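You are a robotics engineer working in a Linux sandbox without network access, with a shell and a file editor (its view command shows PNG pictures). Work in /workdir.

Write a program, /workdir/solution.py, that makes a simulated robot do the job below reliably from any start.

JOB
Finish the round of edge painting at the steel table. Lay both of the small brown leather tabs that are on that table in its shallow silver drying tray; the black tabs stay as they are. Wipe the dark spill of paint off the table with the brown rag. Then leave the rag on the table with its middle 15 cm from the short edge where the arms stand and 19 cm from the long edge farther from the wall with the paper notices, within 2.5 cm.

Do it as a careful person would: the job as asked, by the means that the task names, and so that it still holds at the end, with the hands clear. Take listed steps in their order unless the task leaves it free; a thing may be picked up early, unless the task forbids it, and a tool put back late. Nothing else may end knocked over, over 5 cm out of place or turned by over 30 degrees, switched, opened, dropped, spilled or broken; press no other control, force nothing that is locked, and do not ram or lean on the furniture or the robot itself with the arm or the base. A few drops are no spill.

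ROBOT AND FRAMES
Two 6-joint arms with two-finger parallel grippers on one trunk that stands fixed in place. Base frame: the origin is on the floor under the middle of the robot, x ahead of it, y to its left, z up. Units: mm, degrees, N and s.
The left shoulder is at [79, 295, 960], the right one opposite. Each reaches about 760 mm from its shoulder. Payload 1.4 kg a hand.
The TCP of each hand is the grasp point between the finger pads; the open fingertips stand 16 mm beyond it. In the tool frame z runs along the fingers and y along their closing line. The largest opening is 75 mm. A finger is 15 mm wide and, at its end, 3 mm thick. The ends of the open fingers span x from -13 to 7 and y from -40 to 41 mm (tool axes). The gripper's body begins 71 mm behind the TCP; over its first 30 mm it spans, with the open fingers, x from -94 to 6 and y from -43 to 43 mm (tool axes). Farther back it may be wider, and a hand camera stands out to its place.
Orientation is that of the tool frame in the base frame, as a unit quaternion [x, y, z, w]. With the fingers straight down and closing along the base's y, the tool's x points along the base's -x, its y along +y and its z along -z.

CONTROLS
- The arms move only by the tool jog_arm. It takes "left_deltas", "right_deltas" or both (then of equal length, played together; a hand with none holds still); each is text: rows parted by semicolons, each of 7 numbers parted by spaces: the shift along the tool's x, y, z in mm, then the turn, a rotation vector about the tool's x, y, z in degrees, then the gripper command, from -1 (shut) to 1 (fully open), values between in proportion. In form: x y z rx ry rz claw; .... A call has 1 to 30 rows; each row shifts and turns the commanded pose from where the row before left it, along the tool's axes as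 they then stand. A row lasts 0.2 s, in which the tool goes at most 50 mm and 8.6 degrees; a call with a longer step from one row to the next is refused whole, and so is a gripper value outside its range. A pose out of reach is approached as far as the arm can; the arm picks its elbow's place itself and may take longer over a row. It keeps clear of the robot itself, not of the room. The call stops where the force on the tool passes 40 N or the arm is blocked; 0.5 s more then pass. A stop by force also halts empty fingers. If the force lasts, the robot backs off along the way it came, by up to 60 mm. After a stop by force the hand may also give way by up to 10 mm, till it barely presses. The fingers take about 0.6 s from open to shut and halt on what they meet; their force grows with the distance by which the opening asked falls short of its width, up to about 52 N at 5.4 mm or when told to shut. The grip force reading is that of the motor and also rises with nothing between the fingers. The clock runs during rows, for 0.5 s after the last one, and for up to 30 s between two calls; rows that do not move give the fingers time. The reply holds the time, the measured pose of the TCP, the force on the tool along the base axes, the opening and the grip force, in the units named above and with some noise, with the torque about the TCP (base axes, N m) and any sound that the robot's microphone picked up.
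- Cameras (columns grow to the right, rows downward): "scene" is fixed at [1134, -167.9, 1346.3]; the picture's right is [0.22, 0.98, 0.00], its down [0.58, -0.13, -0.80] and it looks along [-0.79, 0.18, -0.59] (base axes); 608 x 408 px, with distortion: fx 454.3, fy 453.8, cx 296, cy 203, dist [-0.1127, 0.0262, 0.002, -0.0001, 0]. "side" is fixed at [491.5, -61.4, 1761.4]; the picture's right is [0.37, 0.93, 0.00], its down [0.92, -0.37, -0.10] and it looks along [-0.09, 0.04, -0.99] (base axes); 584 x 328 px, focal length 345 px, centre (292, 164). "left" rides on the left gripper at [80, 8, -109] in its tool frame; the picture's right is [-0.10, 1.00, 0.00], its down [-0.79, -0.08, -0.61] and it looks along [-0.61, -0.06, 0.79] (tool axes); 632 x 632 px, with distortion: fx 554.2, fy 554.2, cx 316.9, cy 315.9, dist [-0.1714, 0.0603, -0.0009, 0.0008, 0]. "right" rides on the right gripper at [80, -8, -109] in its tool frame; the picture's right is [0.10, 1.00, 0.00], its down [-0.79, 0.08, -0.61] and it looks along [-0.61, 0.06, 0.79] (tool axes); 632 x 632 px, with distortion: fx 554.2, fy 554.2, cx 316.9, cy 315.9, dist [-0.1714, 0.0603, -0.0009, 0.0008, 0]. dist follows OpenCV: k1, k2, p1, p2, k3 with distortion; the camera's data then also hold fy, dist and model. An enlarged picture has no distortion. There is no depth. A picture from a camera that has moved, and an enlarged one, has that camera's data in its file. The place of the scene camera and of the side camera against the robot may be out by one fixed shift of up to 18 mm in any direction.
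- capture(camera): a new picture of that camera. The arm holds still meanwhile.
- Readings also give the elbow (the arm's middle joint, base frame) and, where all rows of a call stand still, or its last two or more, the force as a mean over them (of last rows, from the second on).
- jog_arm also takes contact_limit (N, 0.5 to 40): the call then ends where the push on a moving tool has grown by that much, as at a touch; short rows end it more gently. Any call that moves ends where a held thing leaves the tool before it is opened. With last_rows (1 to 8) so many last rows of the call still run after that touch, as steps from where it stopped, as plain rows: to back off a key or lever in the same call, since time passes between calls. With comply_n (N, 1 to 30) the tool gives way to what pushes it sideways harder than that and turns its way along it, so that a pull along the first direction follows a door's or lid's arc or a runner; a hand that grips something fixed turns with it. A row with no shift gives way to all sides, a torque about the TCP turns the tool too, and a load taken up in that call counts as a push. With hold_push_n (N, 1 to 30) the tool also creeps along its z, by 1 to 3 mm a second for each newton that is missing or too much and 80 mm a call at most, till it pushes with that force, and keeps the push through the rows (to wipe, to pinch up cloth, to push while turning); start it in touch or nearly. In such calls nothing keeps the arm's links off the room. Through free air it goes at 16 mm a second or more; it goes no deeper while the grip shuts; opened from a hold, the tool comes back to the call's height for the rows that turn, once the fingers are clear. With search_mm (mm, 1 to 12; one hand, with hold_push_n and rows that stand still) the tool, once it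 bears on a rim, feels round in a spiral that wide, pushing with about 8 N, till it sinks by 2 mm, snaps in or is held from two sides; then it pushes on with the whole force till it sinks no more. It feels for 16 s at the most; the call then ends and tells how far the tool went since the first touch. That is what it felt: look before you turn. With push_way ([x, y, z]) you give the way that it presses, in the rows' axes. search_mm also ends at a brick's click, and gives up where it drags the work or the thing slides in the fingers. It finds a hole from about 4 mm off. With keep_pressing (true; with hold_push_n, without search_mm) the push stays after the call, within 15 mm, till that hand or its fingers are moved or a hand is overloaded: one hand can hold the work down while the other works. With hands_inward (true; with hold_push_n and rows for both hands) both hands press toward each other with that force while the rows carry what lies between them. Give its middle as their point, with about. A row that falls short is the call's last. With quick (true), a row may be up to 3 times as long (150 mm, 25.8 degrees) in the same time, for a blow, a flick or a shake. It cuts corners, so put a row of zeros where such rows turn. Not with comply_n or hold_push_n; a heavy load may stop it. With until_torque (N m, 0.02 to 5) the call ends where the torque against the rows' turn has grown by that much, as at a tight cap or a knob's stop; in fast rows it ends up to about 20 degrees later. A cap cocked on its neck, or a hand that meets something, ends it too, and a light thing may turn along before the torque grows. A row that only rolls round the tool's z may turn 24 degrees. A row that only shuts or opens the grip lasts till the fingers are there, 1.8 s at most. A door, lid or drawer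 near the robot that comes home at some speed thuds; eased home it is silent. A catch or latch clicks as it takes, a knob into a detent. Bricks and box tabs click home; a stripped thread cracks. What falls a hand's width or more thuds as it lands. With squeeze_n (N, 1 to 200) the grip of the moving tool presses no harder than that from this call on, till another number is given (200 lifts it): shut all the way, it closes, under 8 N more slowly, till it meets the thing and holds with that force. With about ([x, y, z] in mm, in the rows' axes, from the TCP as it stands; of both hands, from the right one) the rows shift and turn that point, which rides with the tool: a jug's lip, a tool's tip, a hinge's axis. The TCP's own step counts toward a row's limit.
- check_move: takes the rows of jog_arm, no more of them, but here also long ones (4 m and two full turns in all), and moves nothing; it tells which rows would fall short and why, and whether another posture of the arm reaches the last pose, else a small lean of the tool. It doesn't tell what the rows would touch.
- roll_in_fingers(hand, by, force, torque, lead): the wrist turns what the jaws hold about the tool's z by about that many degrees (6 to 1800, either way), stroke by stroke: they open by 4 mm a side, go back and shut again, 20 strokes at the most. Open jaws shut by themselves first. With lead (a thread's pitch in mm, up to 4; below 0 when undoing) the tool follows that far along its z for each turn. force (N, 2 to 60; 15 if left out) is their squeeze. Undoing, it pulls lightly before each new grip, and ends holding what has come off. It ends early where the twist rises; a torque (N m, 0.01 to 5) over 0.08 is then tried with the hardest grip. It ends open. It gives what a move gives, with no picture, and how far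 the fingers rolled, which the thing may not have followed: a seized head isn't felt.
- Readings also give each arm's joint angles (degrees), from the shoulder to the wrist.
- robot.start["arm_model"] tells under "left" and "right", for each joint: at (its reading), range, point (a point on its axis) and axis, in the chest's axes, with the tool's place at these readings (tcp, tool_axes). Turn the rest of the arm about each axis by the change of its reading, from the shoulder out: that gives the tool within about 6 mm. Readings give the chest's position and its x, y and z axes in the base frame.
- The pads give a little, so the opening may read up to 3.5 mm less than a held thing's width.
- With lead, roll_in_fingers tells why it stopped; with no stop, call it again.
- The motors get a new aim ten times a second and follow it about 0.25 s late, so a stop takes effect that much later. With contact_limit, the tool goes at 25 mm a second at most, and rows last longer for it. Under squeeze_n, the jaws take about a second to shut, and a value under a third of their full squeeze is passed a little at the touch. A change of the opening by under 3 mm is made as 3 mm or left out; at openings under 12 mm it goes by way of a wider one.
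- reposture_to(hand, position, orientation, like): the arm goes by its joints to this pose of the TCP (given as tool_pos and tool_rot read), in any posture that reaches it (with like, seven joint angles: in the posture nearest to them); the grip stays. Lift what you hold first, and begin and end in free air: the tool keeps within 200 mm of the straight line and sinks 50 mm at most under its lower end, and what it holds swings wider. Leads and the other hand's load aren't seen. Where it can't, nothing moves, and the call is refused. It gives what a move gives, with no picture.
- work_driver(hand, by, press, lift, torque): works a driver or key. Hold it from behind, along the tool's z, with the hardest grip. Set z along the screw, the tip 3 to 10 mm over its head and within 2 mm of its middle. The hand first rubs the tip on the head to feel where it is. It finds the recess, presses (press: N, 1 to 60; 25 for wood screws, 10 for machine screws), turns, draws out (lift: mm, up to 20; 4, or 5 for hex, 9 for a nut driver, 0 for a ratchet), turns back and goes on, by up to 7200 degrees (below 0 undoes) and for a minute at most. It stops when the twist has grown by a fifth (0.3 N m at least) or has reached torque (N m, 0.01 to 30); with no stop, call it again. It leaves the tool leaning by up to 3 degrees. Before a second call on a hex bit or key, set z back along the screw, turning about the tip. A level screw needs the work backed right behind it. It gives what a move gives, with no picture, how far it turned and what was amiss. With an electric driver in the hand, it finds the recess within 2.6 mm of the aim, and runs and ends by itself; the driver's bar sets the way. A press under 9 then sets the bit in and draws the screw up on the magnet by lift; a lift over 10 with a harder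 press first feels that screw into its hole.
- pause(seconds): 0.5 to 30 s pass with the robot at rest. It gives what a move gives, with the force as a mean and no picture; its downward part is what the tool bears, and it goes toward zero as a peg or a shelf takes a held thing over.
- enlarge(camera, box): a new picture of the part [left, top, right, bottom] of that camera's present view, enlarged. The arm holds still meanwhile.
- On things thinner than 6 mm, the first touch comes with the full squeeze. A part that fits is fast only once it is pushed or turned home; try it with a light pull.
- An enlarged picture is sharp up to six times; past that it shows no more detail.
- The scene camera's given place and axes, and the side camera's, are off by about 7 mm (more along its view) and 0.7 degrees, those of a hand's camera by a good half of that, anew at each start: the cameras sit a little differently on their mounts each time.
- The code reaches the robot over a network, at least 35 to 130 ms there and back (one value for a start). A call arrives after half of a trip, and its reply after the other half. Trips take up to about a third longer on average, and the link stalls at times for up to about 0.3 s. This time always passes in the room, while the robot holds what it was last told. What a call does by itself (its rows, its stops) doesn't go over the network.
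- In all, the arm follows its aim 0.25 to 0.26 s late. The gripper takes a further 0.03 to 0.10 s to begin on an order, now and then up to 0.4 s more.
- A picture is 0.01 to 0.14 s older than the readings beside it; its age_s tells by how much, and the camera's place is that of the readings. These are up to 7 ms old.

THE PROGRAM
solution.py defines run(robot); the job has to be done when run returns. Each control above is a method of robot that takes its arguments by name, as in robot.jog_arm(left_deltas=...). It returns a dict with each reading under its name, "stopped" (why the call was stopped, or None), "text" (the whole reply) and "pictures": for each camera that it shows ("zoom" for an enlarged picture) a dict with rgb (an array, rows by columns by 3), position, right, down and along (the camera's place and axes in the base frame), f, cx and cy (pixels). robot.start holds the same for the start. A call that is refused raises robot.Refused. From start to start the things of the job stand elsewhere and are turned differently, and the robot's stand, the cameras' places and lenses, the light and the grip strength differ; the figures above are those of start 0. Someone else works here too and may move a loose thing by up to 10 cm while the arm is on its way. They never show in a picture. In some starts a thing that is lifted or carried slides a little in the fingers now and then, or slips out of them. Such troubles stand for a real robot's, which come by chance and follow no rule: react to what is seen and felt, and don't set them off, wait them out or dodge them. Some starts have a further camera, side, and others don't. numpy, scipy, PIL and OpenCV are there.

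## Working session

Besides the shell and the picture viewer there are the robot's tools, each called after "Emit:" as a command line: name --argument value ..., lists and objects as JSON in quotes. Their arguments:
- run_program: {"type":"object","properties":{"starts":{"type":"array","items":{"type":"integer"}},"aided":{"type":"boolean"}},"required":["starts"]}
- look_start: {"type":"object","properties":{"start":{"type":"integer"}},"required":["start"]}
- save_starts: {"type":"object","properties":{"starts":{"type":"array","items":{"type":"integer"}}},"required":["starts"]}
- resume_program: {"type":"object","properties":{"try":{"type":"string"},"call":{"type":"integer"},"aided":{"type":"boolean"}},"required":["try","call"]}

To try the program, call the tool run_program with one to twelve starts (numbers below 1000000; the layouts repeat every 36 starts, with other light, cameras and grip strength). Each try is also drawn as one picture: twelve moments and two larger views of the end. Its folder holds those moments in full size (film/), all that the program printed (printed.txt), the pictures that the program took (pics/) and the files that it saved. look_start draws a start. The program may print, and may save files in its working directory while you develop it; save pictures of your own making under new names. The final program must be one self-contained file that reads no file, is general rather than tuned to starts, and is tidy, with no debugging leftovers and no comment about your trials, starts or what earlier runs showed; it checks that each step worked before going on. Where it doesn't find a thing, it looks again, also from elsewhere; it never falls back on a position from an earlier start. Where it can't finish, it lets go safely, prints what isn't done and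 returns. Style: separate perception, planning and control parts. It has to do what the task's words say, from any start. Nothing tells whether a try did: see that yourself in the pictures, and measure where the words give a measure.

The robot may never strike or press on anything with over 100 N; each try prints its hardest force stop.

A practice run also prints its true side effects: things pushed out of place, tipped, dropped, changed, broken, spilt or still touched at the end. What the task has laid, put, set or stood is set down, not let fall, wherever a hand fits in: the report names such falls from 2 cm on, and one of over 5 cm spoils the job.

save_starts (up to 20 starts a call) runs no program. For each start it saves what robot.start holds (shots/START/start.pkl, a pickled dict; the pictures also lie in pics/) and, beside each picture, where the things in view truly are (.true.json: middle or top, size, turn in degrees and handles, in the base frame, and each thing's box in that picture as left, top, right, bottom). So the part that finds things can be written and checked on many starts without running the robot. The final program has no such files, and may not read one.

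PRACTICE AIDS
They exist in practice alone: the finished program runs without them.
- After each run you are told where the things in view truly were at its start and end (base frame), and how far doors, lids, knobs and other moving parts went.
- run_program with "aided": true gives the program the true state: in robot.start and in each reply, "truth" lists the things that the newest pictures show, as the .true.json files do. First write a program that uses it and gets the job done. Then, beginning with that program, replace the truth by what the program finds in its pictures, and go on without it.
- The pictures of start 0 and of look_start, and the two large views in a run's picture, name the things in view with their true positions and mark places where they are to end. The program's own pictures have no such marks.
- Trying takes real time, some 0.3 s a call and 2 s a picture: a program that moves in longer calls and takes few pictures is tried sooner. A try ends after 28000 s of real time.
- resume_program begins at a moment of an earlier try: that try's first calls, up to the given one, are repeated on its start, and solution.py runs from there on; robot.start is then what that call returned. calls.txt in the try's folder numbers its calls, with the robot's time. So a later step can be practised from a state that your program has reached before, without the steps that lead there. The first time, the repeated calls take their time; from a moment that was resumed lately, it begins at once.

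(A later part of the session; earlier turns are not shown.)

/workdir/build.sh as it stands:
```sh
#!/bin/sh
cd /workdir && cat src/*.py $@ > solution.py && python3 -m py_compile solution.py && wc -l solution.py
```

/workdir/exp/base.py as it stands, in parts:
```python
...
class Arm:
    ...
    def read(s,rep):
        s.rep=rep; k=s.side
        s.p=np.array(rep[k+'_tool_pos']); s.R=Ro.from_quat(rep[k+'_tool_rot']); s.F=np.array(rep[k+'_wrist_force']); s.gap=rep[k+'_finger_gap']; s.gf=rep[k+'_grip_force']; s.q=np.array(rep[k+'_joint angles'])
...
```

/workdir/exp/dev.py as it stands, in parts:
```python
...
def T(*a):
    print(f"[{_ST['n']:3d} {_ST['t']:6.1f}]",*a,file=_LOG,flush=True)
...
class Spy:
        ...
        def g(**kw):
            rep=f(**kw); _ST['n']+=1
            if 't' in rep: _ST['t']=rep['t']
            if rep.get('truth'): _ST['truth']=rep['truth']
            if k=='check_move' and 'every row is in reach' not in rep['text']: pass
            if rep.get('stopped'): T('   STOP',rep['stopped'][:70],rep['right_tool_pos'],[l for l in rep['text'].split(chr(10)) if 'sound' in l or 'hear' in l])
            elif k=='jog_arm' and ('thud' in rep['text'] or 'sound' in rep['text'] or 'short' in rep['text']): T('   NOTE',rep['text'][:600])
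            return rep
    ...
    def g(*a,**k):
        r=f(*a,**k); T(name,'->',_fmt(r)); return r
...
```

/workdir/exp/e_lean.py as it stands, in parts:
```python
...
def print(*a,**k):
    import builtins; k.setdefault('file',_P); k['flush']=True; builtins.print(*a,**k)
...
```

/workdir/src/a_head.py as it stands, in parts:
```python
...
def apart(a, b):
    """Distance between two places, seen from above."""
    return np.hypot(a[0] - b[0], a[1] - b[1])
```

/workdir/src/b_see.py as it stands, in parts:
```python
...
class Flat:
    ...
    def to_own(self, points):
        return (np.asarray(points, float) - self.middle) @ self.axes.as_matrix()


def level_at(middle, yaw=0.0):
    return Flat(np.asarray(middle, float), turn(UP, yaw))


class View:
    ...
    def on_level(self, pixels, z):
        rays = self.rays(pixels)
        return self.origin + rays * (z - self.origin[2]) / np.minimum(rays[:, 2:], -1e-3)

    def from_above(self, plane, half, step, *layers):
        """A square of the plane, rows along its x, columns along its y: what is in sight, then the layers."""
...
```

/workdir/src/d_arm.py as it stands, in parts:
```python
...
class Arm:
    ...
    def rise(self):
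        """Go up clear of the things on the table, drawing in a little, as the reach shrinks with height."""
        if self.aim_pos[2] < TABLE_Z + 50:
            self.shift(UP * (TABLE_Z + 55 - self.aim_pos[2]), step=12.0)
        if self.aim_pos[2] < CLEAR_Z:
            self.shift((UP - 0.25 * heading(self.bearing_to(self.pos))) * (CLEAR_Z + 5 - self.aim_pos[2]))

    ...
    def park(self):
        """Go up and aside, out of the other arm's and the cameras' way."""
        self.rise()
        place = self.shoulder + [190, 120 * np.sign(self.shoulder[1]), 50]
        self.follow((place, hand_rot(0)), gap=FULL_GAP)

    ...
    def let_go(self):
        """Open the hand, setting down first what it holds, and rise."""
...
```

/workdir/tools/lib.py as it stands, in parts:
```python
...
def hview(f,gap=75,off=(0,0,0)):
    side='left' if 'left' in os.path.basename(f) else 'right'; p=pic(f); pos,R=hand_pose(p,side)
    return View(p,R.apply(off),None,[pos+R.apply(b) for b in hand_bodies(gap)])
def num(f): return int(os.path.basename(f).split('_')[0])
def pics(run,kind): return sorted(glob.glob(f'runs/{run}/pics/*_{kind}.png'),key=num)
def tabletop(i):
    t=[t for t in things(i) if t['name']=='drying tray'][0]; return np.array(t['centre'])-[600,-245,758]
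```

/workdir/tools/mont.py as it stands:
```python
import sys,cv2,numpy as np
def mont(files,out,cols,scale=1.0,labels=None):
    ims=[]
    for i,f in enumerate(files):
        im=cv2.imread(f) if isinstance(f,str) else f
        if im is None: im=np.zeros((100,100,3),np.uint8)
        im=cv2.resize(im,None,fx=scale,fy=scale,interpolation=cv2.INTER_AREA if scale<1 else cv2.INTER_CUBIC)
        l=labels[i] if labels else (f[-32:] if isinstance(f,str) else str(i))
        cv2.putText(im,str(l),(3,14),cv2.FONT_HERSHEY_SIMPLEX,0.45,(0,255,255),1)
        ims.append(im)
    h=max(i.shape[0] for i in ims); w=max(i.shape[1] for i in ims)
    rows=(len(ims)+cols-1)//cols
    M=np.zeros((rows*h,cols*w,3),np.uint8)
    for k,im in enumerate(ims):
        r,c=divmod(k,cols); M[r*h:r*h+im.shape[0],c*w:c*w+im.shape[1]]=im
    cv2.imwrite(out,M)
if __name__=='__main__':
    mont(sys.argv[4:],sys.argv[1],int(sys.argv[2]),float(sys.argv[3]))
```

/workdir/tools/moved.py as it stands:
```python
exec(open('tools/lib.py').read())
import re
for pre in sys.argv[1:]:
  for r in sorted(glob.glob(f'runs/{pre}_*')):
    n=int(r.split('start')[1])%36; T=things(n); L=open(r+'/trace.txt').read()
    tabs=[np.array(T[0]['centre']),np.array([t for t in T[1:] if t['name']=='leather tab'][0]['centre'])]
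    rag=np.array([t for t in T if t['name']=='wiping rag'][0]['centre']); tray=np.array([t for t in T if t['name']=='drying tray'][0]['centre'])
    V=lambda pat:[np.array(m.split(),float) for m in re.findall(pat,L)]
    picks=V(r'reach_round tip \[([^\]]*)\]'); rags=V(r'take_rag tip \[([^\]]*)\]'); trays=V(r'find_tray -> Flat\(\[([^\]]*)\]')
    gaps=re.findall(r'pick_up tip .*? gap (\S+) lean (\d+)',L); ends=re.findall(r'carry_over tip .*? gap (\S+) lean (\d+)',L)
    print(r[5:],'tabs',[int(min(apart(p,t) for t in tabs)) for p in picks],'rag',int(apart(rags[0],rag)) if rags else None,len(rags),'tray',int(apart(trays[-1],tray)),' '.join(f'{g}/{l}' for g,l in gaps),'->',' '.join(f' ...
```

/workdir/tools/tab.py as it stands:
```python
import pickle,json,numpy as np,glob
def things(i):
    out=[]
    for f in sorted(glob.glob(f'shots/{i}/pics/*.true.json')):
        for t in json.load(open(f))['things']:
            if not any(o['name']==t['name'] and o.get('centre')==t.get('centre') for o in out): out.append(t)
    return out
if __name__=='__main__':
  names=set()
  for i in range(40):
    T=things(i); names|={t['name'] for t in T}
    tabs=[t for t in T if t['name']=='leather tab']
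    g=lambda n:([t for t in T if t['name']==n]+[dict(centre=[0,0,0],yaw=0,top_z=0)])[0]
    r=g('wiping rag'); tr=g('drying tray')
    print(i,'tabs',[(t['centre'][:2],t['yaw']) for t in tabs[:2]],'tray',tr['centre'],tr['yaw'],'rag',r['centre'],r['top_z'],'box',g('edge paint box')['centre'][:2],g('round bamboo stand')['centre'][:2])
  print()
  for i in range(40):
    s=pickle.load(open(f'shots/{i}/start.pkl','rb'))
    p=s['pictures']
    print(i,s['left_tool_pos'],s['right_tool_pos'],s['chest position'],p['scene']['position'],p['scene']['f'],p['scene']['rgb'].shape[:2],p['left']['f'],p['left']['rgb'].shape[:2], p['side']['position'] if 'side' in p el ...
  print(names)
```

```bash
cd /workdir; cat > tools/wiped.py <<'E'
exec(open('tools/lib.py').read())
import re
cols=[]
for pre in sys.argv[1:]:
  for r in sorted(glob.glob(f'runs/{pre}_*')):
    n=int(r.split('start')[1])%36; c=np.array([446,250,750.])+tabletop(n)
    fs=pics(r[5:],'left')[1:]
    gaps=[k for k in range(1,len(fs)) if num(fs[k])-num(fs[k-1])>35]
    k=gaps[0]; col=[]
    for f in(fs[1],fs[k],fs[k+1]):
        v=hview(f); _,g=v.from_above(level_at(c),66,1.0,v.rgb); col.append(np.uint8(np.clip(g[::-1,::-1,::-1],0,255)).copy())
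    cv2.putText(col[0],r[5:].replace('_start',' '),(2,12),0,0.45,(0,0,255),1); cols.append(np.vstack(col))
while len(cols)%12: cols.append(cols[0]*0)
cv2.imwrite('view/wiped.png',np.vstack([np.hstack(cols[i:i+12]) for i in range(0,len(cols),12)]))
E
python3 tools/wiped.py 036; python3 tools/moved.py 036 | cut -c1-150; grep -v "set_gap\|travel\|find_tray\|survey\|tabs_in\|let_go" runs/036_start32/trace.txt | cut -c1-130 | grep -A8 -B3 "STOP" | head -30
```

```text
036_start23 tabs [6, 1] rag 12 2 tray 5 14.4/11 14.4/7 -> 14.4/19 14.4/37 stops 0
036_start24 tabs [8, 6] rag 12 2 tray 10 14.0/1 14.4/7 -> 14.0/18 14.4/36 stops 0
036_start25 tabs [4, 0] rag 9 2 tray 11 14.0/1 14.4/7 -> 14.0/12 14.4/25 stops 0
036_start26 tabs [7, 6] rag 18 2 tray 13 14.3/2 30.2/13 -> 14.3/7 30.2/19 stops 0
036_start27 tabs [3, 5] rag 14 2 tray 7 14.1/1 14.4/6 -> 14.1/13 14.4/24 stops 0
036_start28 tabs [3, 7] rag 17 2 tray 8 14.4/2 14.1/13 -> 14.4/12 14.1/24 stops 1
036_start29 tabs [11, 7] rag 6 2 tray 9 14.1/1 29.1/7 -> 14.1/7 29.1/19 stops 0
036_start30 tabs [3, 1] rag 7 2 tray 11 14.2/1 14.2/7 -> 14.2/12 14.2/25 stops 0
036_start31 tabs [10, 13] rag 26 2 tray 17 1.8/1 14.2/13 -> 1.8/12 14.2/25 stops 0
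036_start32 tabs [4, 5, 17] rag 18 2 tray 8 14.4/1 13.9/13 14.4/19 -> 14.4/7 0.0/6 14.4/25 stops 1
036_start33 tabs [21, 10] rag 8 2 tray 8 14.4/1 30.0/8 -> 14.4/7 30.0/18 stops 0
036_start34 tabs [2, 0] rag 30 2 tray 5 14.3/1 14.3/7 -> 14.3/7 14.3/25 stops 0
[171  149.4] reach_round tip [395.1 -89.8 756.1] lag [-1.3 -2.   9.7] gap 18.6 lean 12
[175  155.8] is_brown_at -> True
[175  155.8] pick_up tip [392.4 -93.2 787.7] lag [-2.4 -3.2 -6.3] gap 13.9 lean 13
[187  159.3]    STOP stopped in row 6 (right hand): the held thing left the tool; the comma [410.7, -86.3, 802.3] []
[188  161.1] carry_over tip [411.8 -87.2 786.4] lag [-0.1  0.1  0. ] gap 0.0 lean 6
[201  171.4] fit_tab -> Flat([404.5 -80.1 759.1] yaw -89 tilt [-18.2   6. ])
[205  174.1] choose_pinch Pinch(yaw 180 spot [-0. -0.] gap 22.0 m -1.6 lean -6)
[208  177.8] fit_tab -> Flat([408.3 -78.7 759.2] yaw -90 tilt [-18.3   6.3])
[216  188.9] sink_to False right tip [405.  -77.7 768.9] lag [-0.8  1.6  4.2] gap 22.9 lean 19
[218  188.9] fit_tab -> Flat([408.3 -78.6 758.9] yaw -90 tilt [-18.3   6.3])
[218  188.9] is_over True [ 0.6 -0.1 10.6] Pinch(yaw 180 spot [-0. -0.] gap 22.0 m 0.0 lean -6)
[231  202.4] sink_to True right tip [408.5 -78.4 757.6] lag [-4.9 -0.2 10.9] gap 23.0 lean 19
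```

View /workdir/view/wiped.png

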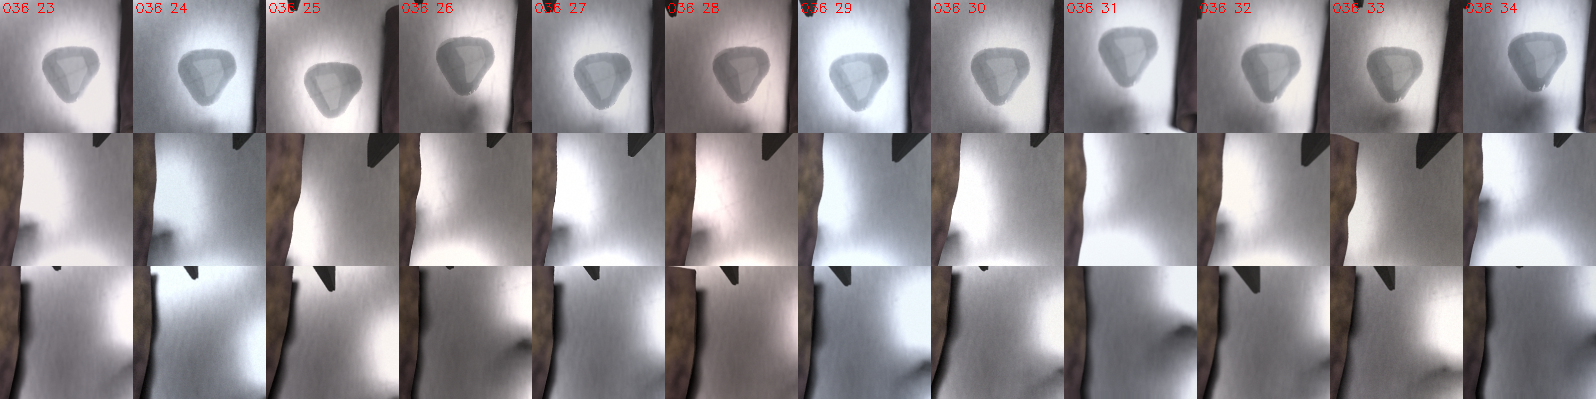

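```bash
cd /workdir; python3 - <<'E'
import re,numpy as np
truth={'036':{23:(145,185),24:(150,188),25:(160,194),26:(145,190),27:(150,190),28:(148,183),29:(149,192),30:(146,187),31:(143,181),32:(146,186),33:(150,190),34:(147,180)},
'031':{14:(146,189),4:(149,186),6:(147,190),9:(147,188),17:(146,188),19:(147,187),20:(153,184),21:(149,183)}}
E=[]
for r,d in truth.items():
  for s,t in d.items():
    L=[l for l in open(f'runs/{r}_start{s}/trace.txt') if 'rag_to_edges' in l][-3:]
    row=[]
    for l in L:
        m=dict((int(a),float(b)) for a,b in re.findall(r'(\d+): np.float64\(([\d.]+)\)',l))
        row+=[m.get(180,np.nan)-t[0],m.get(90,np.nan)-t[1]]
    E.append(row); print(r,s,np.round(row))
E=np.array(E); print(np.nanmean(E,0).round(1),np.nanstd(E,0).round(1))
E
```

```text
036 23 [-2. -5.  5.  8.  0. nan]
036 24 [-3. -4. -6.  2.  2.  6.]
036 25 [-7. -5.  5. nan  4. nan]
036 26 [ 2.  2.  0. -1. -1.  2.]
036 27 [ 0. -2. -3.  2.  0.  5.]
036 28 [ 2. -3.  0.  0.  0.  3.]
036 29 [-0.  0.  4.  6. nan nan]
036 30 [-0.  0. -0.  8.  2.  8.]
036 31 [ 6.  6.  2. 10. nan nan]
036 32 [ 6.  4. -0.  3. -0.  2.]
036 33 [-3.  0.  0.  2.  0. nan]
036 34 [ 4.  3.  2.  4.  0. nan]
031 14 [-4. -3.  2.  3.  1.  6.]
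031 4 [ 1.  8. nan nan  2.  6.]
031 6 [-2.  0. -2. -1.  0.  2.]
031 9 [-2. -2.  3.  4. nan nan]
031 17 [ 2.  1.  1. nan  2. -4.]
031 19 [ 0.  0.  4. nan  0.  5.]
031 20 [4. 2. 2. 0. 3. 5.]
031 21 [ -4.   0. 230.  12.   2.   8.]
[ 0.   0.2 13.2  4.   1.1  4.1] [ 3.3  3.4 51.3  3.8  1.4  2.9]
```

```bash
cd /workdir; python3 - <<'E'
p='src/d_arm.py'
s=open(p).read()
s=s.replace('''        """Go up and aside, out of the other arm's and the cameras' way."""
        self.rise()
''','''        """Let go, and go up and aside, out of the other arm's and the cameras' way."""
        self.let_go()
''')
open(p,'w').write(s)
E
./build.sh; awk 'length>120{print FILENAME": "FNR": "length}' src/*.py; python3 -m pyflakes solution.py 2>&1 | head; python3 - <<'E'
import ast,re
src=open('/workdir/solution.py').read(); t=ast.parse(src)
names=[n.name for n in ast.walk(t) if isinstance(n,(ast.FunctionDef,ast.ClassDef))]+[x.id for n in t.body if isinstance(n,ast.Assign) for x in n.targets if isinstance(x,ast.Name)]
print([n for n in set(names) if len(re.findall(r'\b'+n+r'\b',src))<2])
for f in ast.walk(t):
    if isinstance(f,ast.FunctionDef):
        body=ast.unparse(f); 
        for a in f.args.args:
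            if a.arg!='self' and len(re.findall(r'\b'+a.arg+r'\b',body))<2: print('unused arg',f.name,a.arg)
print([a for a in set(re.findall(r'self\.(\w+)',src)) if len(re.findall(r'\.'+a+r'\b',src))<2 and 'def '+a not in src and a+':' not in src and a+' =' not in src])
E
sed -n '/^class TabWork/,/^class RagWork/p' src/e_job.py | sed -n '1,85p'
```

```text
1256 solution.py
src/b_see.py: 278: 122
src/c_plan.py: 44: 123
python3.13: No module named pyflakes
[]
[]
class TabWork:
    """Lays the brown tabs in the tray."""
    COUNT = 2
    CARRY_HEIGHT = 38.0     # of the fingertips over the table
    FIRST_SQUEEZE = 4.0     # N; a harder first touch may flick the tab away

    def __init__(self, arm, fixed_cameras):
        self.arm, self.fixed_cameras = arm, fixed_cameras
        self.tray = self.box = None
        self.surveyed = False
        self.likely_place = WORK_AREA - [140, 0, 0]
        self.pinches_tried = []     # (the tab's place, the hand's orientation)

    def run(self):
        vain_searches = 0
        for _ in range(14):
            try:
                laid = self.tabs_in_tray()
                if len(laid) >= self.COUNT:
                    return
                self.calibrate_camera()
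                view, tab = self.find_loose_tab()
                self.survey()
                self.pick_up(view, tab)
                self.lay_in_tray(laid)
            except Trouble as trouble:
                print(f"Tabs: {trouble}.")
                self.arm.let_go()
                vain_searches += isinstance(trouble, NotFound)
                if vain_searches == 3:
                    break
        raise Trouble("not both brown tabs are in the tray")

    def tray_hints(self):
        """Places where the tray may be: where it was last, then where any camera makes it out."""
        if self.tray is not None:
            yield self.tray.middle
        for view, spot, reach in look_around(self.arm, WORK_AREA, self.fixed_cameras):
            self.box = find_box(view) or self.box
            tray = find_tray(view, spot, reach)
            if tray is not None:
                yield tray.middle

    def tabs_in_tray(self):
        """Look at the tray anew, from above; tell the brown tabs in it, in its own axes."""
        for hint in self.tray_hints():
            if self.arm.point_camera(hint - [35, 0, 0], 310):
                view = self.arm.camera.look()
                tray = find_tray(view, hint, 70)
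                if tray is not None:
                    self.tray = tray
                    return [tray.to_own(patch.middle) for patch in brown_patches(view) if lies_in(tray, patch.middle)]
        raise NotFound("the tray was not found")

    def calibrate_camera(self):
        """Set the hand's camera by the fingertips, over the tray, against whose plain floor they stand out."""
        arm = self.arm
        toward = arm.bearing_to(self.tray.middle)
        for back, gap in ((45, 45), (60, 35), (30, 55)):
            poses = poses_on(self.tray.middle - back * heading(toward) + 50 * UP, FINGERTIP, toward, leans=LEANS[3:])
            if not arm.camera.calibrated and arm.travel(poses, gap):
                arm.camera.calibrate()

    def survey(self):
        """With the hand's camera set, set the fixed cameras by the tray, and look at the paint box, to keep off it."""
        arm = self.arm
        if not self.surveyed:
            self.surveyed = True
            self.tabs_in_tray()
            arm.point_camera(self.likely_place, 330)
            for camera in self.fixed_cameras:
                seen = find_tray(camera.look(), self.tray.middle, 45)
                if seen is not None:
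                    camera.offset += self.tray.middle - seen.middle
        if self.box is not None and arm.point_camera(self.box.middle + BOX_HEIGHT * UP, 300):
            self.box = find_box(arm.camera.look()) or self.box

    def see_tab(self, guess, reach, same_slope=False):
        """The hand's view, and the tab within reach of the guess, or None."""
        camera = self.arm.camera
        view = camera.look()
        patch = nearest_patch(view, guess.middle, reach)
        if patch is None:
            return view, None
        return view, fit_tab(camera.look_closer(view, patch.middle, 24), Flat(patch.middle, guess.axes), same_slope)
```

```bash
cd /workdir; python3 - <<'E'
exec(open('tools/lib.py').read())
out=[]
for r in sorted(glob.glob('runs/03[16]_*')):
    n=int(r.split('start')[1])%36; T=things(n); tray=level_at(np.array([600,-245,752.])+tabletop(n))
    tabs=[np.array(T[0]['centre']),np.array([t for t in T[1:] if t['name']=='leather tab'][0]['centre'])]
    a=[];b=[];c=[]
    for f in pics(r[5:],'right')[1:]:
        v=hview(f)
        mask=np.uint8((v.red>0.14)&(v.yellow>0.04))
        for o in cv2.findContours(mask,cv2.RETR_EXTERNAL,cv2.CHAIN_APPROX_NONE)[0]:
            if len(o)<10: continue
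            P=v.on_level(o,754); m=cv2.moments(np.float32(P[:,:2]))
            if not 300<m['m00']<900: continue
            mid=np.array([m['m10']/m['m00'],m['m01']/m['m00'],754]); ins=cv2.drawContours(np.zeros_like(mask),[o],0,1,-1)>0
            red,ye=np.median(v.red[ins]),np.median(v.yellow[ins]); far=np.linalg.norm(v.origin-mid)>205
            if far and np.all(np.abs(tray.to_own(mid)[:2])<[70,40]): a.append((red,ye/red))
            elif min(apart(mid,t) for t in tabs)<20: (b if far else c).append((red,ye/red))
    F=lambda a:'-' if not a else '%.2f %.2f-%.2f'%(min(x[0] for x in a),min(x[1] for x in a),max(x[1] for x in a))
    print(r[5:],'tray',F(a),'| far',F(b),'| near',F(c))
E
```

```text
031_start14 tray 0.39 0.58-0.66 | far 0.38 0.53-0.67 | near 0.40 0.65-0.75
031_start17 tray 0.37 0.52-0.66 | far 0.39 0.56-0.65 | near 0.31 0.57-0.67
031_start19 tray 0.38 0.54-0.64 | far 0.38 0.59-0.63 | near 0.30 0.59-0.69
031_start20 tray 0.40 0.60-0.62 | far 0.36 0.59-0.60 | near 0.34 0.63-0.75
031_start21 tray 0.39 0.51-0.69 | far 0.35 0.54-0.64 | near 0.34 0.57-0.70
031_start4 tray 0.36 0.52-0.65 | far 0.37 0.54-0.66 | near 0.36 0.58-0.70
031_start6 tray 0.39 0.52-0.65 | far 0.36 0.53-0.66 | near 0.26 0.51-0.64
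031_start9 tray 0.38 0.61-0.67 | far 0.36 0.58-0.69 | near 0.30 0.56-0.68
036_start23 tray 0.39 0.56-0.66 | far 0.35 0.51-0.62 | near 0.31 0.57-0.63
036_start24 tray 0.39 0.58-0.63 | far 0.37 0.52-0.60 | near 0.34 0.56-0.65
036_start25 tray 0.39 0.57-0.67 | far 0.34 0.51-0.64 | near 0.30 0.56-0.68
036_start26 tray 0.39 0.62-0.68 | far 0.36 0.56-0.69 | near 0.38 0.67-0.72
036_start27 tray 0.39 0.53-0.65 | far 0.35 0.51-0.65 | near 0.29 0.58-0.69
036_start28 tray 0.39 0.60-0.63 | far 0.36 0.55-0.67 | near 0.32 0.60-0.69
036_start29 tray 0.38 0.56-0.68 | far 0.37 0.54-0.64 | near 0.42 0.66-0.69
036_start30 tray 0.39 0.58-0.64 | far 0.35 0.51-0.66 | near 0.34 0.57-0.65
036_start31 tray 0.38 0.57-0.64 | far 0.36 0.53-0.66 | near 0.32 0.58-0.67
036_start32 tray 0.38 0.48-0.65 | far 0.36 0.53-0.66 | near 0.31 0.54-0.66
036_start33 tray 0.38 0.58-0.66 | far 0.38 0.55-0.68 | near 0.36 0.66-0.73
036_start34 tray 0.38 0.57-0.61 | far 0.34 0.48-0.65 | near 0.29 0.56-0.64
```

```bash
cd /workdir && ls && awk 'length>120{print FILENAME": "FNR": "$0}' src/*.py && wc -l src/*.py solution.py && cat build.sh
```

```text
__pycache__
build.sh
exp
pics
runs
shots
solution.py
src
start0
tools
view
src/b_see.py: 278:     pink = cv2.morphologyEx(np.uint8(in_sight & (red > 0.4) & (yellow < -0.1)), cv2.MORPH_OPEN, np.ones((2, 2), np.uint8))
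src/c_plan.py: 44:     points = pos + rot.apply(np.vstack([(shares * body + (1 - shares) * body[:, None]).reshape(-1, 3) for body in bodies]))
    59 src/a_head.py
   450 src/b_see.py
   169 src/c_plan.py
   232 src/d_arm.py
   346 src/e_job.py
  1256 solution.py
  2512 total
#!/bin/sh
cd /workdir && cat src/*.py $@ > solution.py && python3 -m py_compile solution.py && wc -l solution.py
```

```bash
cd /workdir && cat src/a_head.py src/b_see.py
```

```text
"""Edge-painting round: brown tabs into the tray, spill wiped up, rag left at its place.

Lengths are in mm, angles in degrees, places in the robot's base frame.
"""
from dataclasses import dataclass, replace

import cv2
import numpy as np
from scipy.ndimage import map_coordinates
from scipy.optimize import least_squares
from scipy.spatial import ConvexHull
from scipy.spatial.transform import Rotation

UP = np.array([0.0, 0.0, 1.0])
TABLE_Z = 750.0
TAB_SIZE = np.array([31.0, 16.0, 2.0])
TAB_FACE = (31.1, 14.98, 6.7)           # length, width and corner radius inside the bevel
TRAY_SIZE = np.array([180.0, 130.0, 16.0])
BOX_HEIGHT = 58.0
RAG_HEIGHT = 12.0
RAG_PLACE = {180: 150.0, 90: 190.0}     # bearing of a table edge (the arms', the one away from the wall): distance
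WORK_AREA = np.array([520.0, 0.0, TABLE_Z])
WORK_RADIUS = 420.0
CLEAR_Z = TABLE_Z + 100.0               # from here up, a hand passes over all that is on the table

FINGERTIP = np.array([0.0, 0.0, 16.0])  # between the fingertips, in the tool frame
FINGER_OUTLINE = np.array([             # of one fingertip as its hand's camera sees it, from the pad out
    [-12.1, 0, 8.7], [-6.1, 0, 15.4], [4.9, 0, 14.8], [4.9, 1, 15.0],
    [4.9, 2, 15.8], [4.9, 3.1, 14.7], [4.9, 7.5, -10.3]])
HAND_CAMERA = np.array([80.0, 0.0, -109.0])
FULL_GAP = 75.0
FULL_SQUEEZE = 200.0                    # N; more than the gripper has


class Trouble(Exception):
    """A step did not work out."""


class NotFound(Trouble):
    """A search of the whole work area was in vain."""


def turn(axis, degrees):
    return Rotation.from_rotvec(np.radians(degrees) * np.asarray(axis, float))


def heading(degrees):
    return np.array([np.cos(np.radians(degrees)), np.sin(np.radians(degrees)), 0.0])


def bearing(vector):
    return np.degrees(np.arctan2(vector[1], vector[0]))


def apart(a, b):
    """Distance between two places, seen from above."""
    return np.hypot(a[0] - b[0], a[1] - b[1])


# ---------------------------------------------------------------- perception

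@dataclass
class Flat:
    """A flat thing: the middle of its top, and its axes (x lengthwise, z out of the top)."""
    middle: np.ndarray
    axes: Rotation

    @property
    def normal(self):
        return self.axes.apply(UP)

    def to_base(self, points):
        points = np.asarray(points, float)
        return self.middle + points @ self.axes.as_matrix().T[:points.shape[-1]]

    def to_own(self, points):
        return (np.asarray(points, float) - self.middle) @ self.axes.as_matrix()


def level_at(middle, yaw=0.0):
    return Flat(np.asarray(middle, float), turn(UP, yaw))


class View:
    """A picture with the camera that took it."""

    def __init__(self, picture, offset=0.0, cast=None, hidden=()):
        self.rgb = picture["rgb"].astype(np.float32)
        self.origin = np.asarray(picture["position"], float) + offset
        self.axes = np.array([picture["right"], picture["down"], picture["along"]], float)
        self.focal = np.array([picture["f"], picture.get("fy", picture["f"])], float)
        self.centre = np.array([picture["cx"], picture["cy"]], float)
        self.dist = np.asarray(picture.get("dist", np.zeros(5)), float)
        self.size = np.array(self.rgb.shape[1::-1])
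        logs = np.log(cv2.GaussianBlur(self.rgb, (0, 0), 1.0) + 4)
        tint = logs[..., :2] - logs[..., 1:]
        self.grey = self.rgb.mean(axis=2)
        if cast is None:
            neutral = (self.grey > 40) & (self.grey < 230) & (np.abs(tint).max(axis=2) < 0.15)
            cast = np.median(tint[neutral], axis=0) if neutral.any() else np.zeros(2)
        self.cast = cast
        self.red, self.yellow = np.float32(np.moveaxis(tint - cast, 2, 0))
        self.free = np.ones(self.grey.shape, np.uint8)
        for body in hidden:
            cv2.fillConvexPoly(self.free, cv2.convexHull(np.int32(self.project(body))), 0)

    def project(self, points):
        seen = (np.asarray(points, float) - self.origin) @ self.axes.T
        depth = np.maximum(seen[..., 2], 1e-3)
        x, y = seen[..., 0] / depth, seen[..., 1] / depth
        k1, k2, p1, p2, k3 = self.dist
        r2 = np.minimum(x * x + y * y, 1.2)
        gain = 1 + r2 * (k1 + r2 * (k2 + r2 * k3))
        bent = np.stack([x * gain + 2 * p1 * x * y + p2 * (r2 + 2 * x * x),
                         y * gain + p1 * (r2 + 2 * y * y) + 2 * p2 * x * y], axis=-1)
        return np.clip(bent * self.focal + self.centre, -5000, 5000)

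    def rays(self, pixels):
        bent = (np.asarray(pixels, float).reshape(-1, 1, 2) - self.centre) / self.focal
        flat = cv2.undistortPoints(bent, np.eye(3), self.dist).reshape(-1, 2)
        return np.c_[flat, np.ones(len(flat))] @ self.axes

    def on_level(self, pixels, z):
        rays = self.rays(pixels)
        return self.origin + rays * (z - self.origin[2]) / np.minimum(rays[:, 2:], -1e-3)

    def from_above(self, plane, half, step, *layers):
        """A square of the plane, rows along its x, columns along its y: what is in sight, then the layers."""
        ticks = np.arange(-half, half + step / 2, step)
        pixels = np.float32(self.project(plane.to_base(np.stack(np.meshgrid(ticks, ticks, indexing="ij"), -1))))
        in_sight = cv2.remap(self.free, pixels, None, cv2.INTER_NEAREST)
        maps = [cv2.remap(layer, pixels, None, cv2.INTER_LINEAR, borderMode=cv2.BORDER_REPLICATE)
                for layer in layers]
        return (cv2.erode(in_sight, np.ones((5, 5), np.uint8)) > 0, *maps)

    def box_round(self, point, radius):
        """The square of the picture that holds a ball round the point."""
        half = np.clip(radius * self.focal[0] / np.linalg.norm(point - self.origin),
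                       self.size[0] / 12, self.size.min() / 2)
        middle = np.clip(self.project(point), half, self.size - half)
        return [int(v) for v in (*(middle - half), *(middle + half))]


def hand_bodies(gap):
    """Corners of the fingers and of the gripper's body, in the tool frame."""
    finger = np.array([[7, -1, 17], [7, 5, 17], [-8, -1, 17], [-14, -1, 8], [7, 10, -10],
                       [0, 30, -55], [0, 30, -75], [-60, -1, -60], [0, -1, -75]]) + [0, gap / 2, 0]
    body = [[x, y, z] for x in (8, -94) for y in (-75, 75) for z in (-62, -90)]
    return [finger, finger * [1, -1, 1], np.array(body)]


def measure_camera_offset(view, pos, rot, gap):
    """How far a hand's camera sits from its given place (tool axes), told by the fingertips; or None."""
    logs = np.log(cv2.GaussianBlur(view.rgb.max(axis=2), (0, 0), 0.8) + 10)
    tips, pixels = [], []
    for side in (-1, 1):
        corners = pos + rot.apply((FINGER_OUTLINE + [0, gap / 2, 0]) * [1, side, 1])
        drawn = view.project(corners)
        run = np.r_[0, np.cumsum(np.linalg.norm(np.diff(drawn, axis=0), axis=1))]
        ticks = np.arange(0, run[-1], 1.5)
        line = np.c_[np.interp(ticks, run, drawn[:, 0]), np.interp(ticks, run, drawn[:, 1])]
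        out = side * np.gradient(line, axis=0)[:, ::-1] * [1, -1]
        out *= 1.2 / np.linalg.norm(out, axis=1, keepdims=True)
        weight = 1.0 + 3.0 * (np.abs(ticks - run[3]) < 7)
        shift = np.zeros(2)
        for span, step in ((40, 1.0), (1, 0.2)):
            shifts = shift + np.stack(np.meshgrid(*[np.arange(-span, span + step / 2, step)] * 2), -1).reshape(-1, 1, 2)
            outer, inner = (cv2.remap(logs, np.float32(line + shifts + way), None, cv2.INTER_LINEAR)
                            for way in (out, -out))
            match = np.tanh((outer - inner) / 0.3) @ weight / weight.sum()
            shift = shifts[np.argmax(match), 0]
        if match.max() < 0.7:
            return None
        tips.append(corners[3])
        pixels.append(drawn[3] + shift)
    fit = least_squares(lambda v: (view.project(np.array(tips) - rot.apply(v)) - pixels).ravel(), np.zeros(3))
    return fit.x if np.abs(fit.fun).max() < 2.0 and np.linalg.norm(fit.x) < 18 else None


def brown_patches(view, z=TABLE_Z + TAB_SIZE[2], least_red=0.28):
    """Rough poses of the patches that have the brown tabs' colour and about their size."""
    mask = np.uint8((view.red > 0.8 * least_red) & (view.yellow > 0.25 * least_red))
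    for outline in cv2.findContours(mask, cv2.RETR_EXTERNAL, cv2.CHAIN_APPROX_NONE)[0]:
        if len(outline) < 10:
            continue
        moments = cv2.moments(np.float32(view.on_level(outline, z)[:, :2]))
        if not 60 < moments["m00"] < 1200:
            continue
        inside = cv2.drawContours(np.zeros_like(mask), [outline], 0, 1, -1) > 0
        red, yellow = np.median(view.red[inside]), np.median(view.yellow[inside])
        if red > least_red and 0.35 * red < yellow < 1.05 * red:
            yaw = np.degrees(np.arctan2(2 * moments["mu11"], moments["mu20"] - moments["mu02"])) / 2
            middle = [moments["m10"] / moments["m00"], moments["m01"] / moments["m00"], z]
            yield level_at(middle, yaw)


def is_brown_at(view, place):
    """Whether a brown tab's face or edge shows at a place."""
    column, row = np.int32(view.project(place))
    return np.percentile((view.red + view.yellow)[row - 8:row + 9, column - 8:column + 9], 85) > 0.2


def off_outline(points, length, width, radius):
    """Signed distance from a rounded rectangle."""
    over = np.abs(points) - [length / 2 - radius, width / 2 - radius]
    return np.linalg.norm(np.maximum(over, 0), axis=-1) + np.minimum(over.max(axis=-1), 0) - radius


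def outline_points(length, width, radius, count):
    """Points along a rounded rectangle, with their outward normals."""
    ways = np.array([heading(a)[:2] for a in np.arange(count) * 360 / count]) * [length, width]
    points = ways / 2
    for _ in range(4):
        out = np.sign(points) * np.maximum(np.abs(points) - [length / 2 - radius, width / 2 - radius], 0)
        out /= np.linalg.norm(out, axis=1, keepdims=True)
        points = points - out * off_outline(points, length, width, radius)[:, None]
    return points, out


def face_border(view, tones, tab, span):
    """Pixels where, going outward near the expected outline, the colour of a tab's top has fallen to half."""
    points, out = outline_points(*TAB_FACE, 120)
    ticks = np.arange(-span - 0.5, span, 0.03)
    probes = view.project(tab.to_base(points[:, None] + ticks[:, None] * out[:, None]))
    across = cv2.remap(tones, np.float32(probes), None, cv2.INTER_LINEAR)
    inside = across[:, :16].mean(axis=1, keepdims=True)
    ended = (across < inside / 2).any(axis=2)
    found = np.flatnonzero(ended.any(axis=1) & (inside[:, 0] > [8, 2]).all(axis=1))
    return probes[found, ended[found].argmax(axis=1)]


def nearest_patch(view, place, reach):
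    """The brown patch within reach of a place, or else one that a sheen makes paler; or None."""
    for least_red in (0.28, 0.17):
        patches = [patch for patch in brown_patches(view, place[2], least_red) if apart(patch.middle, place) < reach]
        if patches:
            return min(patches, key=lambda patch: apart(patch.middle, place))
    return None


def off_face(tab, view, rays):
    """How far outside the outline of a tab's face the rays meet its plane, as the camera sees it."""
    eye, ways = tab.to_own(view.origin), rays @ tab.axes.as_matrix()
    points = (eye - ways * eye[2] / np.minimum(ways[:, 2:], -0.05))[:, :2]
    off = off_outline(points, *TAB_FACE)
    out = np.c_[[off_outline(points + way, *TAB_FACE) - off for way in np.eye(2) * 0.01]].T / 0.01
    return off * np.sqrt(np.maximum(1 - (out @ eye[:2] / np.linalg.norm(eye)) ** 2, 0.02))


def adjust_tab(tab, view, pixels, slack, same_slope=False):
    """The pose near the given one whose outline best meets the pixels, and how far each of them is off then."""
    rays = view.rays(pixels)

    def pose(v):
        return Flat(tab.middle + v[:3], tab.axes * turn(UP * v[3] if same_slope else v[3:], 1.0))

    fit = least_squares(lambda v: off_face(pose(v), view, rays), np.zeros(4 if same_slope else 6),
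                        loss="cauchy", f_scale=slack, max_nfev=40)
    return pose(fit.x), np.abs(fit.fun)


def fit_tab(view, guess, same_slope):
    """The pose of the brown tab at about the guess, from its known outline in an enlarged picture; or None.

    Where the slope is taken over from the guess, part of the tab may be hidden. Else it may lie at any slope.
    """
    r, g, b = cv2.split(cv2.GaussianBlur(view.rgb, (0, 0), 1.5))
    r, b = r * np.exp(-view.cast[0]), b * np.exp(view.cast[1])
    tones = np.float32(np.dstack([r - b, (r + b) / 2 - g]))     # the second tells the face from its tan bevel
    brown = (view.red > 0.14) & (view.yellow > 0.04)
    core = brown & (np.linalg.norm(np.indices(brown.shape).T - view.project(guess.middle)[::-1], axis=2).T < 60)
    if not core.any():
        return None
    face = np.uint8(brown & (tones > np.median(tones[core], axis=0) / 2).all(axis=2))
    contours = cv2.findContours(cv2.morphologyEx(face, cv2.MORPH_OPEN, np.ones((5, 5), np.uint8)),
                                cv2.RETR_EXTERNAL, cv2.CHAIN_APPROX_NONE)[0]
    contours = [contour[:, 0] for contour in contours if len(contour) > 120]
    if not contours:
        return None
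    pixels = min(contours, key=lambda contour: np.linalg.norm(contour.mean(axis=0) - view.project(guess.middle)))
    pixels = pixels[::len(pixels) // 60]
    starts = [guess]
    if not same_slope:
        starts += [Flat(guess.middle, guess.axes * turn(heading(way), 45)) for way in range(0, 360, 90)]
    fits = []
    for start in starts:
        tab, _ = adjust_tab(start, view, pixels, 1.0, same_slope)
        for span in (2.5, 1.2, 0.7):
            border = face_border(view, tones, tab, span)
            if len(border) < 50:
                break
            tab, off = adjust_tab(tab, view, border, span / 8, same_slope)
        else:
            if np.sum(off < 0.2) > (70 if same_slope else 90) and tab.normal[2] > -0.2:
                fits.append((np.minimum(off, 0.2).mean() - 0.002 * len(off) - 0.01 * tab.normal[2], tab))
    if not fits:
        return None
    tab = min(fits, key=lambda fit: fit[0])[1]
    flipped = (guess.axes.inv() * tab.axes).as_matrix()[0, 0] < 0
    return Flat(tab.middle, tab.axes * turn(UP, 180 * flipped))


class Clearance:
    """The distance, round a tab, to the nearest outline of anything else."""
    HALF, STEP = 36.0, 0.25

    def __init__(self, view, tab):
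        logs = np.log(cv2.GaussianBlur(view.grey, (0, 0), 1.0) + 10)
        in_sight, logs = view.from_above(tab, self.HALF, self.STEP, logs)
        fine, coarse = (np.hypot(*np.gradient(cv2.GaussianBlur(logs, (0, 0), s / self.STEP), self.STEP))
                        for s in (0.15, 1.0))
        own = off_outline(np.moveaxis(np.indices(logs.shape), 0, 2) * self.STEP - self.HALF, *TAB_FACE) < 2.0
        self.edges = (fine - coarse > 0.08) & in_sight & ~own
        self.distance = cv2.distanceTransform(np.uint8(~self.edges), cv2.DIST_L2, 5) * self.STEP

    def least(self, points):
        return map_coordinates(self.distance, (points.T + self.HALF) / self.STEP, order=1, mode="nearest").min()


class Box:
    """The paint box, as seen from above."""

    def __init__(self, points):
        hull = ConvexHull(points[:, :2])
        self.sides, self.area = hull.equations, hull.volume
        self.middle = np.r_[points[:, :2].mean(axis=0), TABLE_Z]

    def distance(self, points):
        return (points[..., :2] @ self.sides[:, :2].T + self.sides[:, 2]).max(axis=-1)


def find_box(view):
    """The largest pink patch of about the paint box's size; or None."""
    step = 2.0
    plane = level_at(WORK_AREA + BOX_HEIGHT * UP)
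    in_sight, red, yellow = view.from_above(plane, WORK_RADIUS, step, view.red, view.yellow)
    pink = cv2.morphologyEx(np.uint8(in_sight & (red > 0.4) & (yellow < -0.1)), cv2.MORPH_OPEN, np.ones((2, 2), np.uint8))
    count, labels = cv2.connectedComponents(cv2.dilate(pink, np.ones((9, 9), np.uint8)))
    patches = [np.argwhere((labels == k) & (pink > 0)) * step - WORK_RADIUS for k in range(1, count)]
    boxes = [Box(plane.to_base(patch)) for patch in patches if len(patch) > 500]
    return max((box for box in boxes if 9000 < box.area < 40000), key=lambda box: box.area, default=None)


def find_tray(view, near, reach):
    """The tray's rim within reach of a place: a bright, even field with straight edges on all sides; or None."""
    step = 2.0
    half = reach + np.linalg.norm(TRAY_SIZE[:2]) / 2
    along, across = np.int32(TRAY_SIZE[:2] / 2 / step - 1)
    logs = np.log(cv2.GaussianBlur(view.grey, (0, 0), 0.8) + 20)
    dark = np.log(0.48 * np.percentile(view.grey, 95) + 20)
    best, tray = 0.65, None
    for yaw in range(-90, 90, 3):
        plane = level_at([near[0], near[1], TABLE_Z + TRAY_SIZE[2]], yaw)
        in_sight, field = view.from_above(plane, half, step, logs)
        dx, dy = (np.abs(slope) for slope in np.gradient(field))
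        seen = np.float32(in_sight)

        def mean(values, size):
            return cv2.blur(np.float32(values) * seen, size) / (cv2.blur(seen, size) + 0.05)

        ends = mean(cv2.dilate(np.uint8(dx > 0.04 + 3 * dy), np.ones((5, 1), np.uint8)), (2 * across - 12, 1))
        flanks = mean(cv2.dilate(np.uint8(dy > 0.04 + 3 * dx), np.ones((1, 5), np.uint8)), (1, 2 * along - 12))
        sides = np.sort([np.roll(ends, along, 0), np.roll(ends, -along, 0),
                         np.roll(flanks, across, 1), np.roll(flanks, -across, 1)], axis=0)
        clutter = mean((dx + dy > 0.05) | (field < dark), (2 * across - 16, 2 * along - 16))
        score = cv2.GaussianBlur(np.float32(sides.mean(axis=0) + sides[0] / 2 - 2 * clutter), (0, 0), 1.0)
        offsets = np.moveaxis(np.indices(score.shape), 0, 2) * step - half
        score[np.linalg.norm(offsets, axis=2) > reach] = 0
        if score.max() > best:
            best, tray = score.max(), Flat(plane.to_base(offsets.reshape(-1, 2)[score.argmax()]), plane.axes)
    return tray


def lies_in(tray, place):
    return np.all(np.abs(tray.to_own(place)[:2]) < TRAY_SIZE[:2] / 2 - 4)


@dataclass
class Rag:
    middle: np.ndarray
    outline: np.ndarray
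    area: float
    whole: bool         # nothing of it is hidden or cut off

    def depth_at(self, place):
        """How far a place lies inside the outline."""
        return cv2.pointPolygonTest(np.float32(self.outline[:, :2]), (float(place[0]), float(place[1])), True)


def find_rag(view, near, reach):
    """The largest dull brown patch of a rag's size within reach of a place; or None."""
    step, half = 2.0, reach + 130.0
    plane = level_at([near[0], near[1], TABLE_Z + RAG_HEIGHT])
    in_sight, red, yellow, grey = view.from_above(plane, half, step, view.red, view.yellow, view.grey)
    disc = cv2.getStructuringElement(cv2.MORPH_ELLIPSE, (13, 13))
    mask = np.uint8(in_sight & (red > 0.075) & (red < 0.4) & (grey < 190))
    mask = cv2.morphologyEx(cv2.morphologyEx(mask, cv2.MORPH_CLOSE, np.ones((3, 3), np.uint8)), cv2.MORPH_OPEN, disc)
    rags = []
    for outline in cv2.findContours(mask, cv2.RETR_EXTERNAL, cv2.CHAIN_APPROX_NONE)[0]:
        inside = cv2.drawContours(np.zeros_like(mask), [outline], 0, 1, -1)
        area = inside.sum() * step ** 2
        middle = plane.to_base(np.argwhere(inside).mean(axis=0) * step - half)
        dull = np.median(yellow[inside > 0]) < 0.6 * np.median(red[inside > 0]) < 0.17
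        if dull and 4000 < area < 45000 and apart(middle, near) < reach:
            whole = in_sight[cv2.dilate(inside, np.ones((5, 5), np.uint8)) > 0].all()
            rags.append(Rag(middle, plane.to_base(outline[:, 0, ::-1] * step - half), area, whole))
    return max(rags, key=lambda rag: rag.area, default=None)


def find_table_edge(view, inside, way):
    """The distance from a place on the table to the first long straight edge at about that bearing; or None."""
    step, half = 1.5, 480.0
    plane = level_at([inside[0], inside[1], TABLE_Z], way)
    in_sight, logs = view.from_above(plane, half, step, np.log(cv2.GaussianBlur(view.grey, (0, 0), 0.8) + 20))
    across, along = (np.abs(slope) for slope in np.gradient(cv2.GaussianBlur(logs, (0, 0), sigmaX=5.0, sigmaY=0.8)))
    crest = (across >= np.roll(across, 1, 0)) & (across > np.roll(across, -1, 0))
    out, side = (np.argwhere(in_sight & crest & (across > 0.012 + 5 * along)) * step - half).T
    ahead = (out > 60) & (np.abs(side) < 260)
    out, side = out[ahead], side[ahead]
    slants = np.radians(np.arange(-7, 7.1, 0.25))
    votes = np.array([np.histogram(out * np.cos(a) + side * np.sin(a), np.arange(0, half, step))[0] for a in slants])
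    length = cv2.blur(np.float32(votes), (2, 1)) * 2 * step
    enough = np.flatnonzero(length.max(axis=0) > max(170.0, 0.5 * length.max()))
    if not len(enough):
        return None
    return (enough[0] + length[:, enough[0]:enough[0] + 6].max(axis=0).argmax()) * step


def rag_to_edges(view, near):
    """The distances from the rag's middle to the table's edges that this picture tells, by the edge's bearing."""
    rag = find_rag(view, near, 180)
    if rag is None or not rag.whole:
        return {}
    distances = {way: find_table_edge(view, rag.middle, way) for way in RAG_PLACE}
    return {way: distance for way, distance in distances.items() if distance is not None}


@dataclass
class Spill:
    middle: np.ndarray
    outline: np.ndarray
    evidence: float


def step_outward(logs, points, ways):
    """The sudden part of the rise in brightness at these points of a map, along these ways."""
    def at(distance):
        return map_coordinates(logs, np.moveaxis(points + distance * ways, -1, 0), order=1, mode="nearest")

    return 1.5 * (at(1.5) - at(-1.5)) - 0.5 * (at(4.5) - at(-4.5))


def trace_rim(logs, centre):
    """The smooth loop round a centre along which it gets sharply brighter outward, and the share of it that does."""
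    ways, radii = np.array([heading(a)[:2] for a in range(0, 360, 4)]), np.arange(12.0, 56.0)
    gain = np.tanh(step_outward(logs, centre + radii[:, None, None] * ways, ways).T / 0.05)
    bend = 0.1 * (radii - radii[:, None]) ** 2
    total, sources = np.zeros(len(radii)), []
    for row in np.tile(gain, (3, 1)):
        sources.append((total - bend).argmax(axis=1))
        total = (total - bend).max(axis=1) + row
    track = [total.argmax()]
    for source in sources[:0:-1]:
        track.append(source[track[-1]])
    track = np.array(track[::-1][len(ways):2 * len(ways)])
    return centre + radii[track, None] * ways, np.mean(gain[np.arange(len(ways)), track] > 0.45)


def find_spill(view, near, reach):
    """A puddle: a dark, sharply rimmed patch on the bare steel, with no hard edges in it or about it; or None."""
    half = reach + 70.0
    plane = level_at([near[0], near[1], TABLE_Z])
    in_sight, logs, red = view.from_above(plane, half, 1.0, np.log(view.grey + 20), view.red)
    fine, coarse = (np.hypot(*np.gradient(cv2.GaussianBlur(logs, (0, 0), s))) for s in (1.0, 3.0))
    foreign = cv2.morphologyEx(np.uint8(~in_sight | (np.abs(red) > 0.08)), cv2.MORPH_OPEN, np.ones((5, 5), np.uint8))
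    edges = np.uint8(fine - coarse > 0.008) & (1 - cv2.dilate(foreign, np.ones((13, 13), np.uint8)))
    edges = cv2.morphologyEx(edges, cv2.MORPH_CLOSE, np.ones((5, 5), np.uint8))
    hard = (fine - coarse > 0.05) | (foreign > 0)
    spills = []
    for contour in cv2.findContours(edges, cv2.RETR_EXTERNAL, cv2.CHAIN_APPROX_NONE)[0]:
        (column, row), sides, _ = cv2.minAreaRect(contour)
        if min(sides) < 22 or max(sides) > 120 or np.hypot(row - half, column - half) > reach:
            continue
        line, rimmed = trace_rim(cv2.GaussianBlur(logs, (0, 0), 0.7), np.array([row, column]))
        inside = cv2.fillPoly(np.zeros_like(edges), [np.int32(line[:, ::-1] + 0.5)], 1)
        from_rim = cv2.distanceTransform(1 - inside, cv2.DIST_L2, 3) + cv2.distanceTransform(inside, cv2.DIST_L2, 3)
        about = (from_rim > 4) & ((inside > 0) | (from_rim < 10))
        if inside.sum() > 900:
            spills.append(Spill(plane.to_base(np.argwhere(inside).mean(axis=0) - half), plane.to_base(line - half),
                                rimmed - 3 * hard[about].mean()))
    return max(spills, key=lambda spill: spill.evidence, default=None)


def stain_left(view, spill):
    """The step in brightness across the spill's former outline, as a share; None where that is out of sight."""
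    half = 90.0
    plane = level_at(spill.middle)
    in_sight, logs, red = view.from_above(plane, half, 1.0, np.log(view.grey + 20), view.red)
    bare = cv2.erode(np.uint8(in_sight & (np.abs(cv2.blur(red, (3, 3))) < 0.08)), np.ones((13, 13), np.uint8))
    line = plane.to_own(spill.outline)[:, :2]
    line = line[map_coordinates(bare, (line + half).T, order=0) > 0]
    if len(line) < 0.7 * len(spill.outline):
        return None
    shifts = np.stack(np.meshgrid(*[np.arange(-8, 9)] * 2), -1).reshape(-1, 1, 2)
    steps = step_outward(cv2.GaussianBlur(logs, (0, 0), 0.7), line + half + shifts,
                         line / np.linalg.norm(line, axis=1, keepdims=True))
    return np.median(steps, axis=1).max()
```

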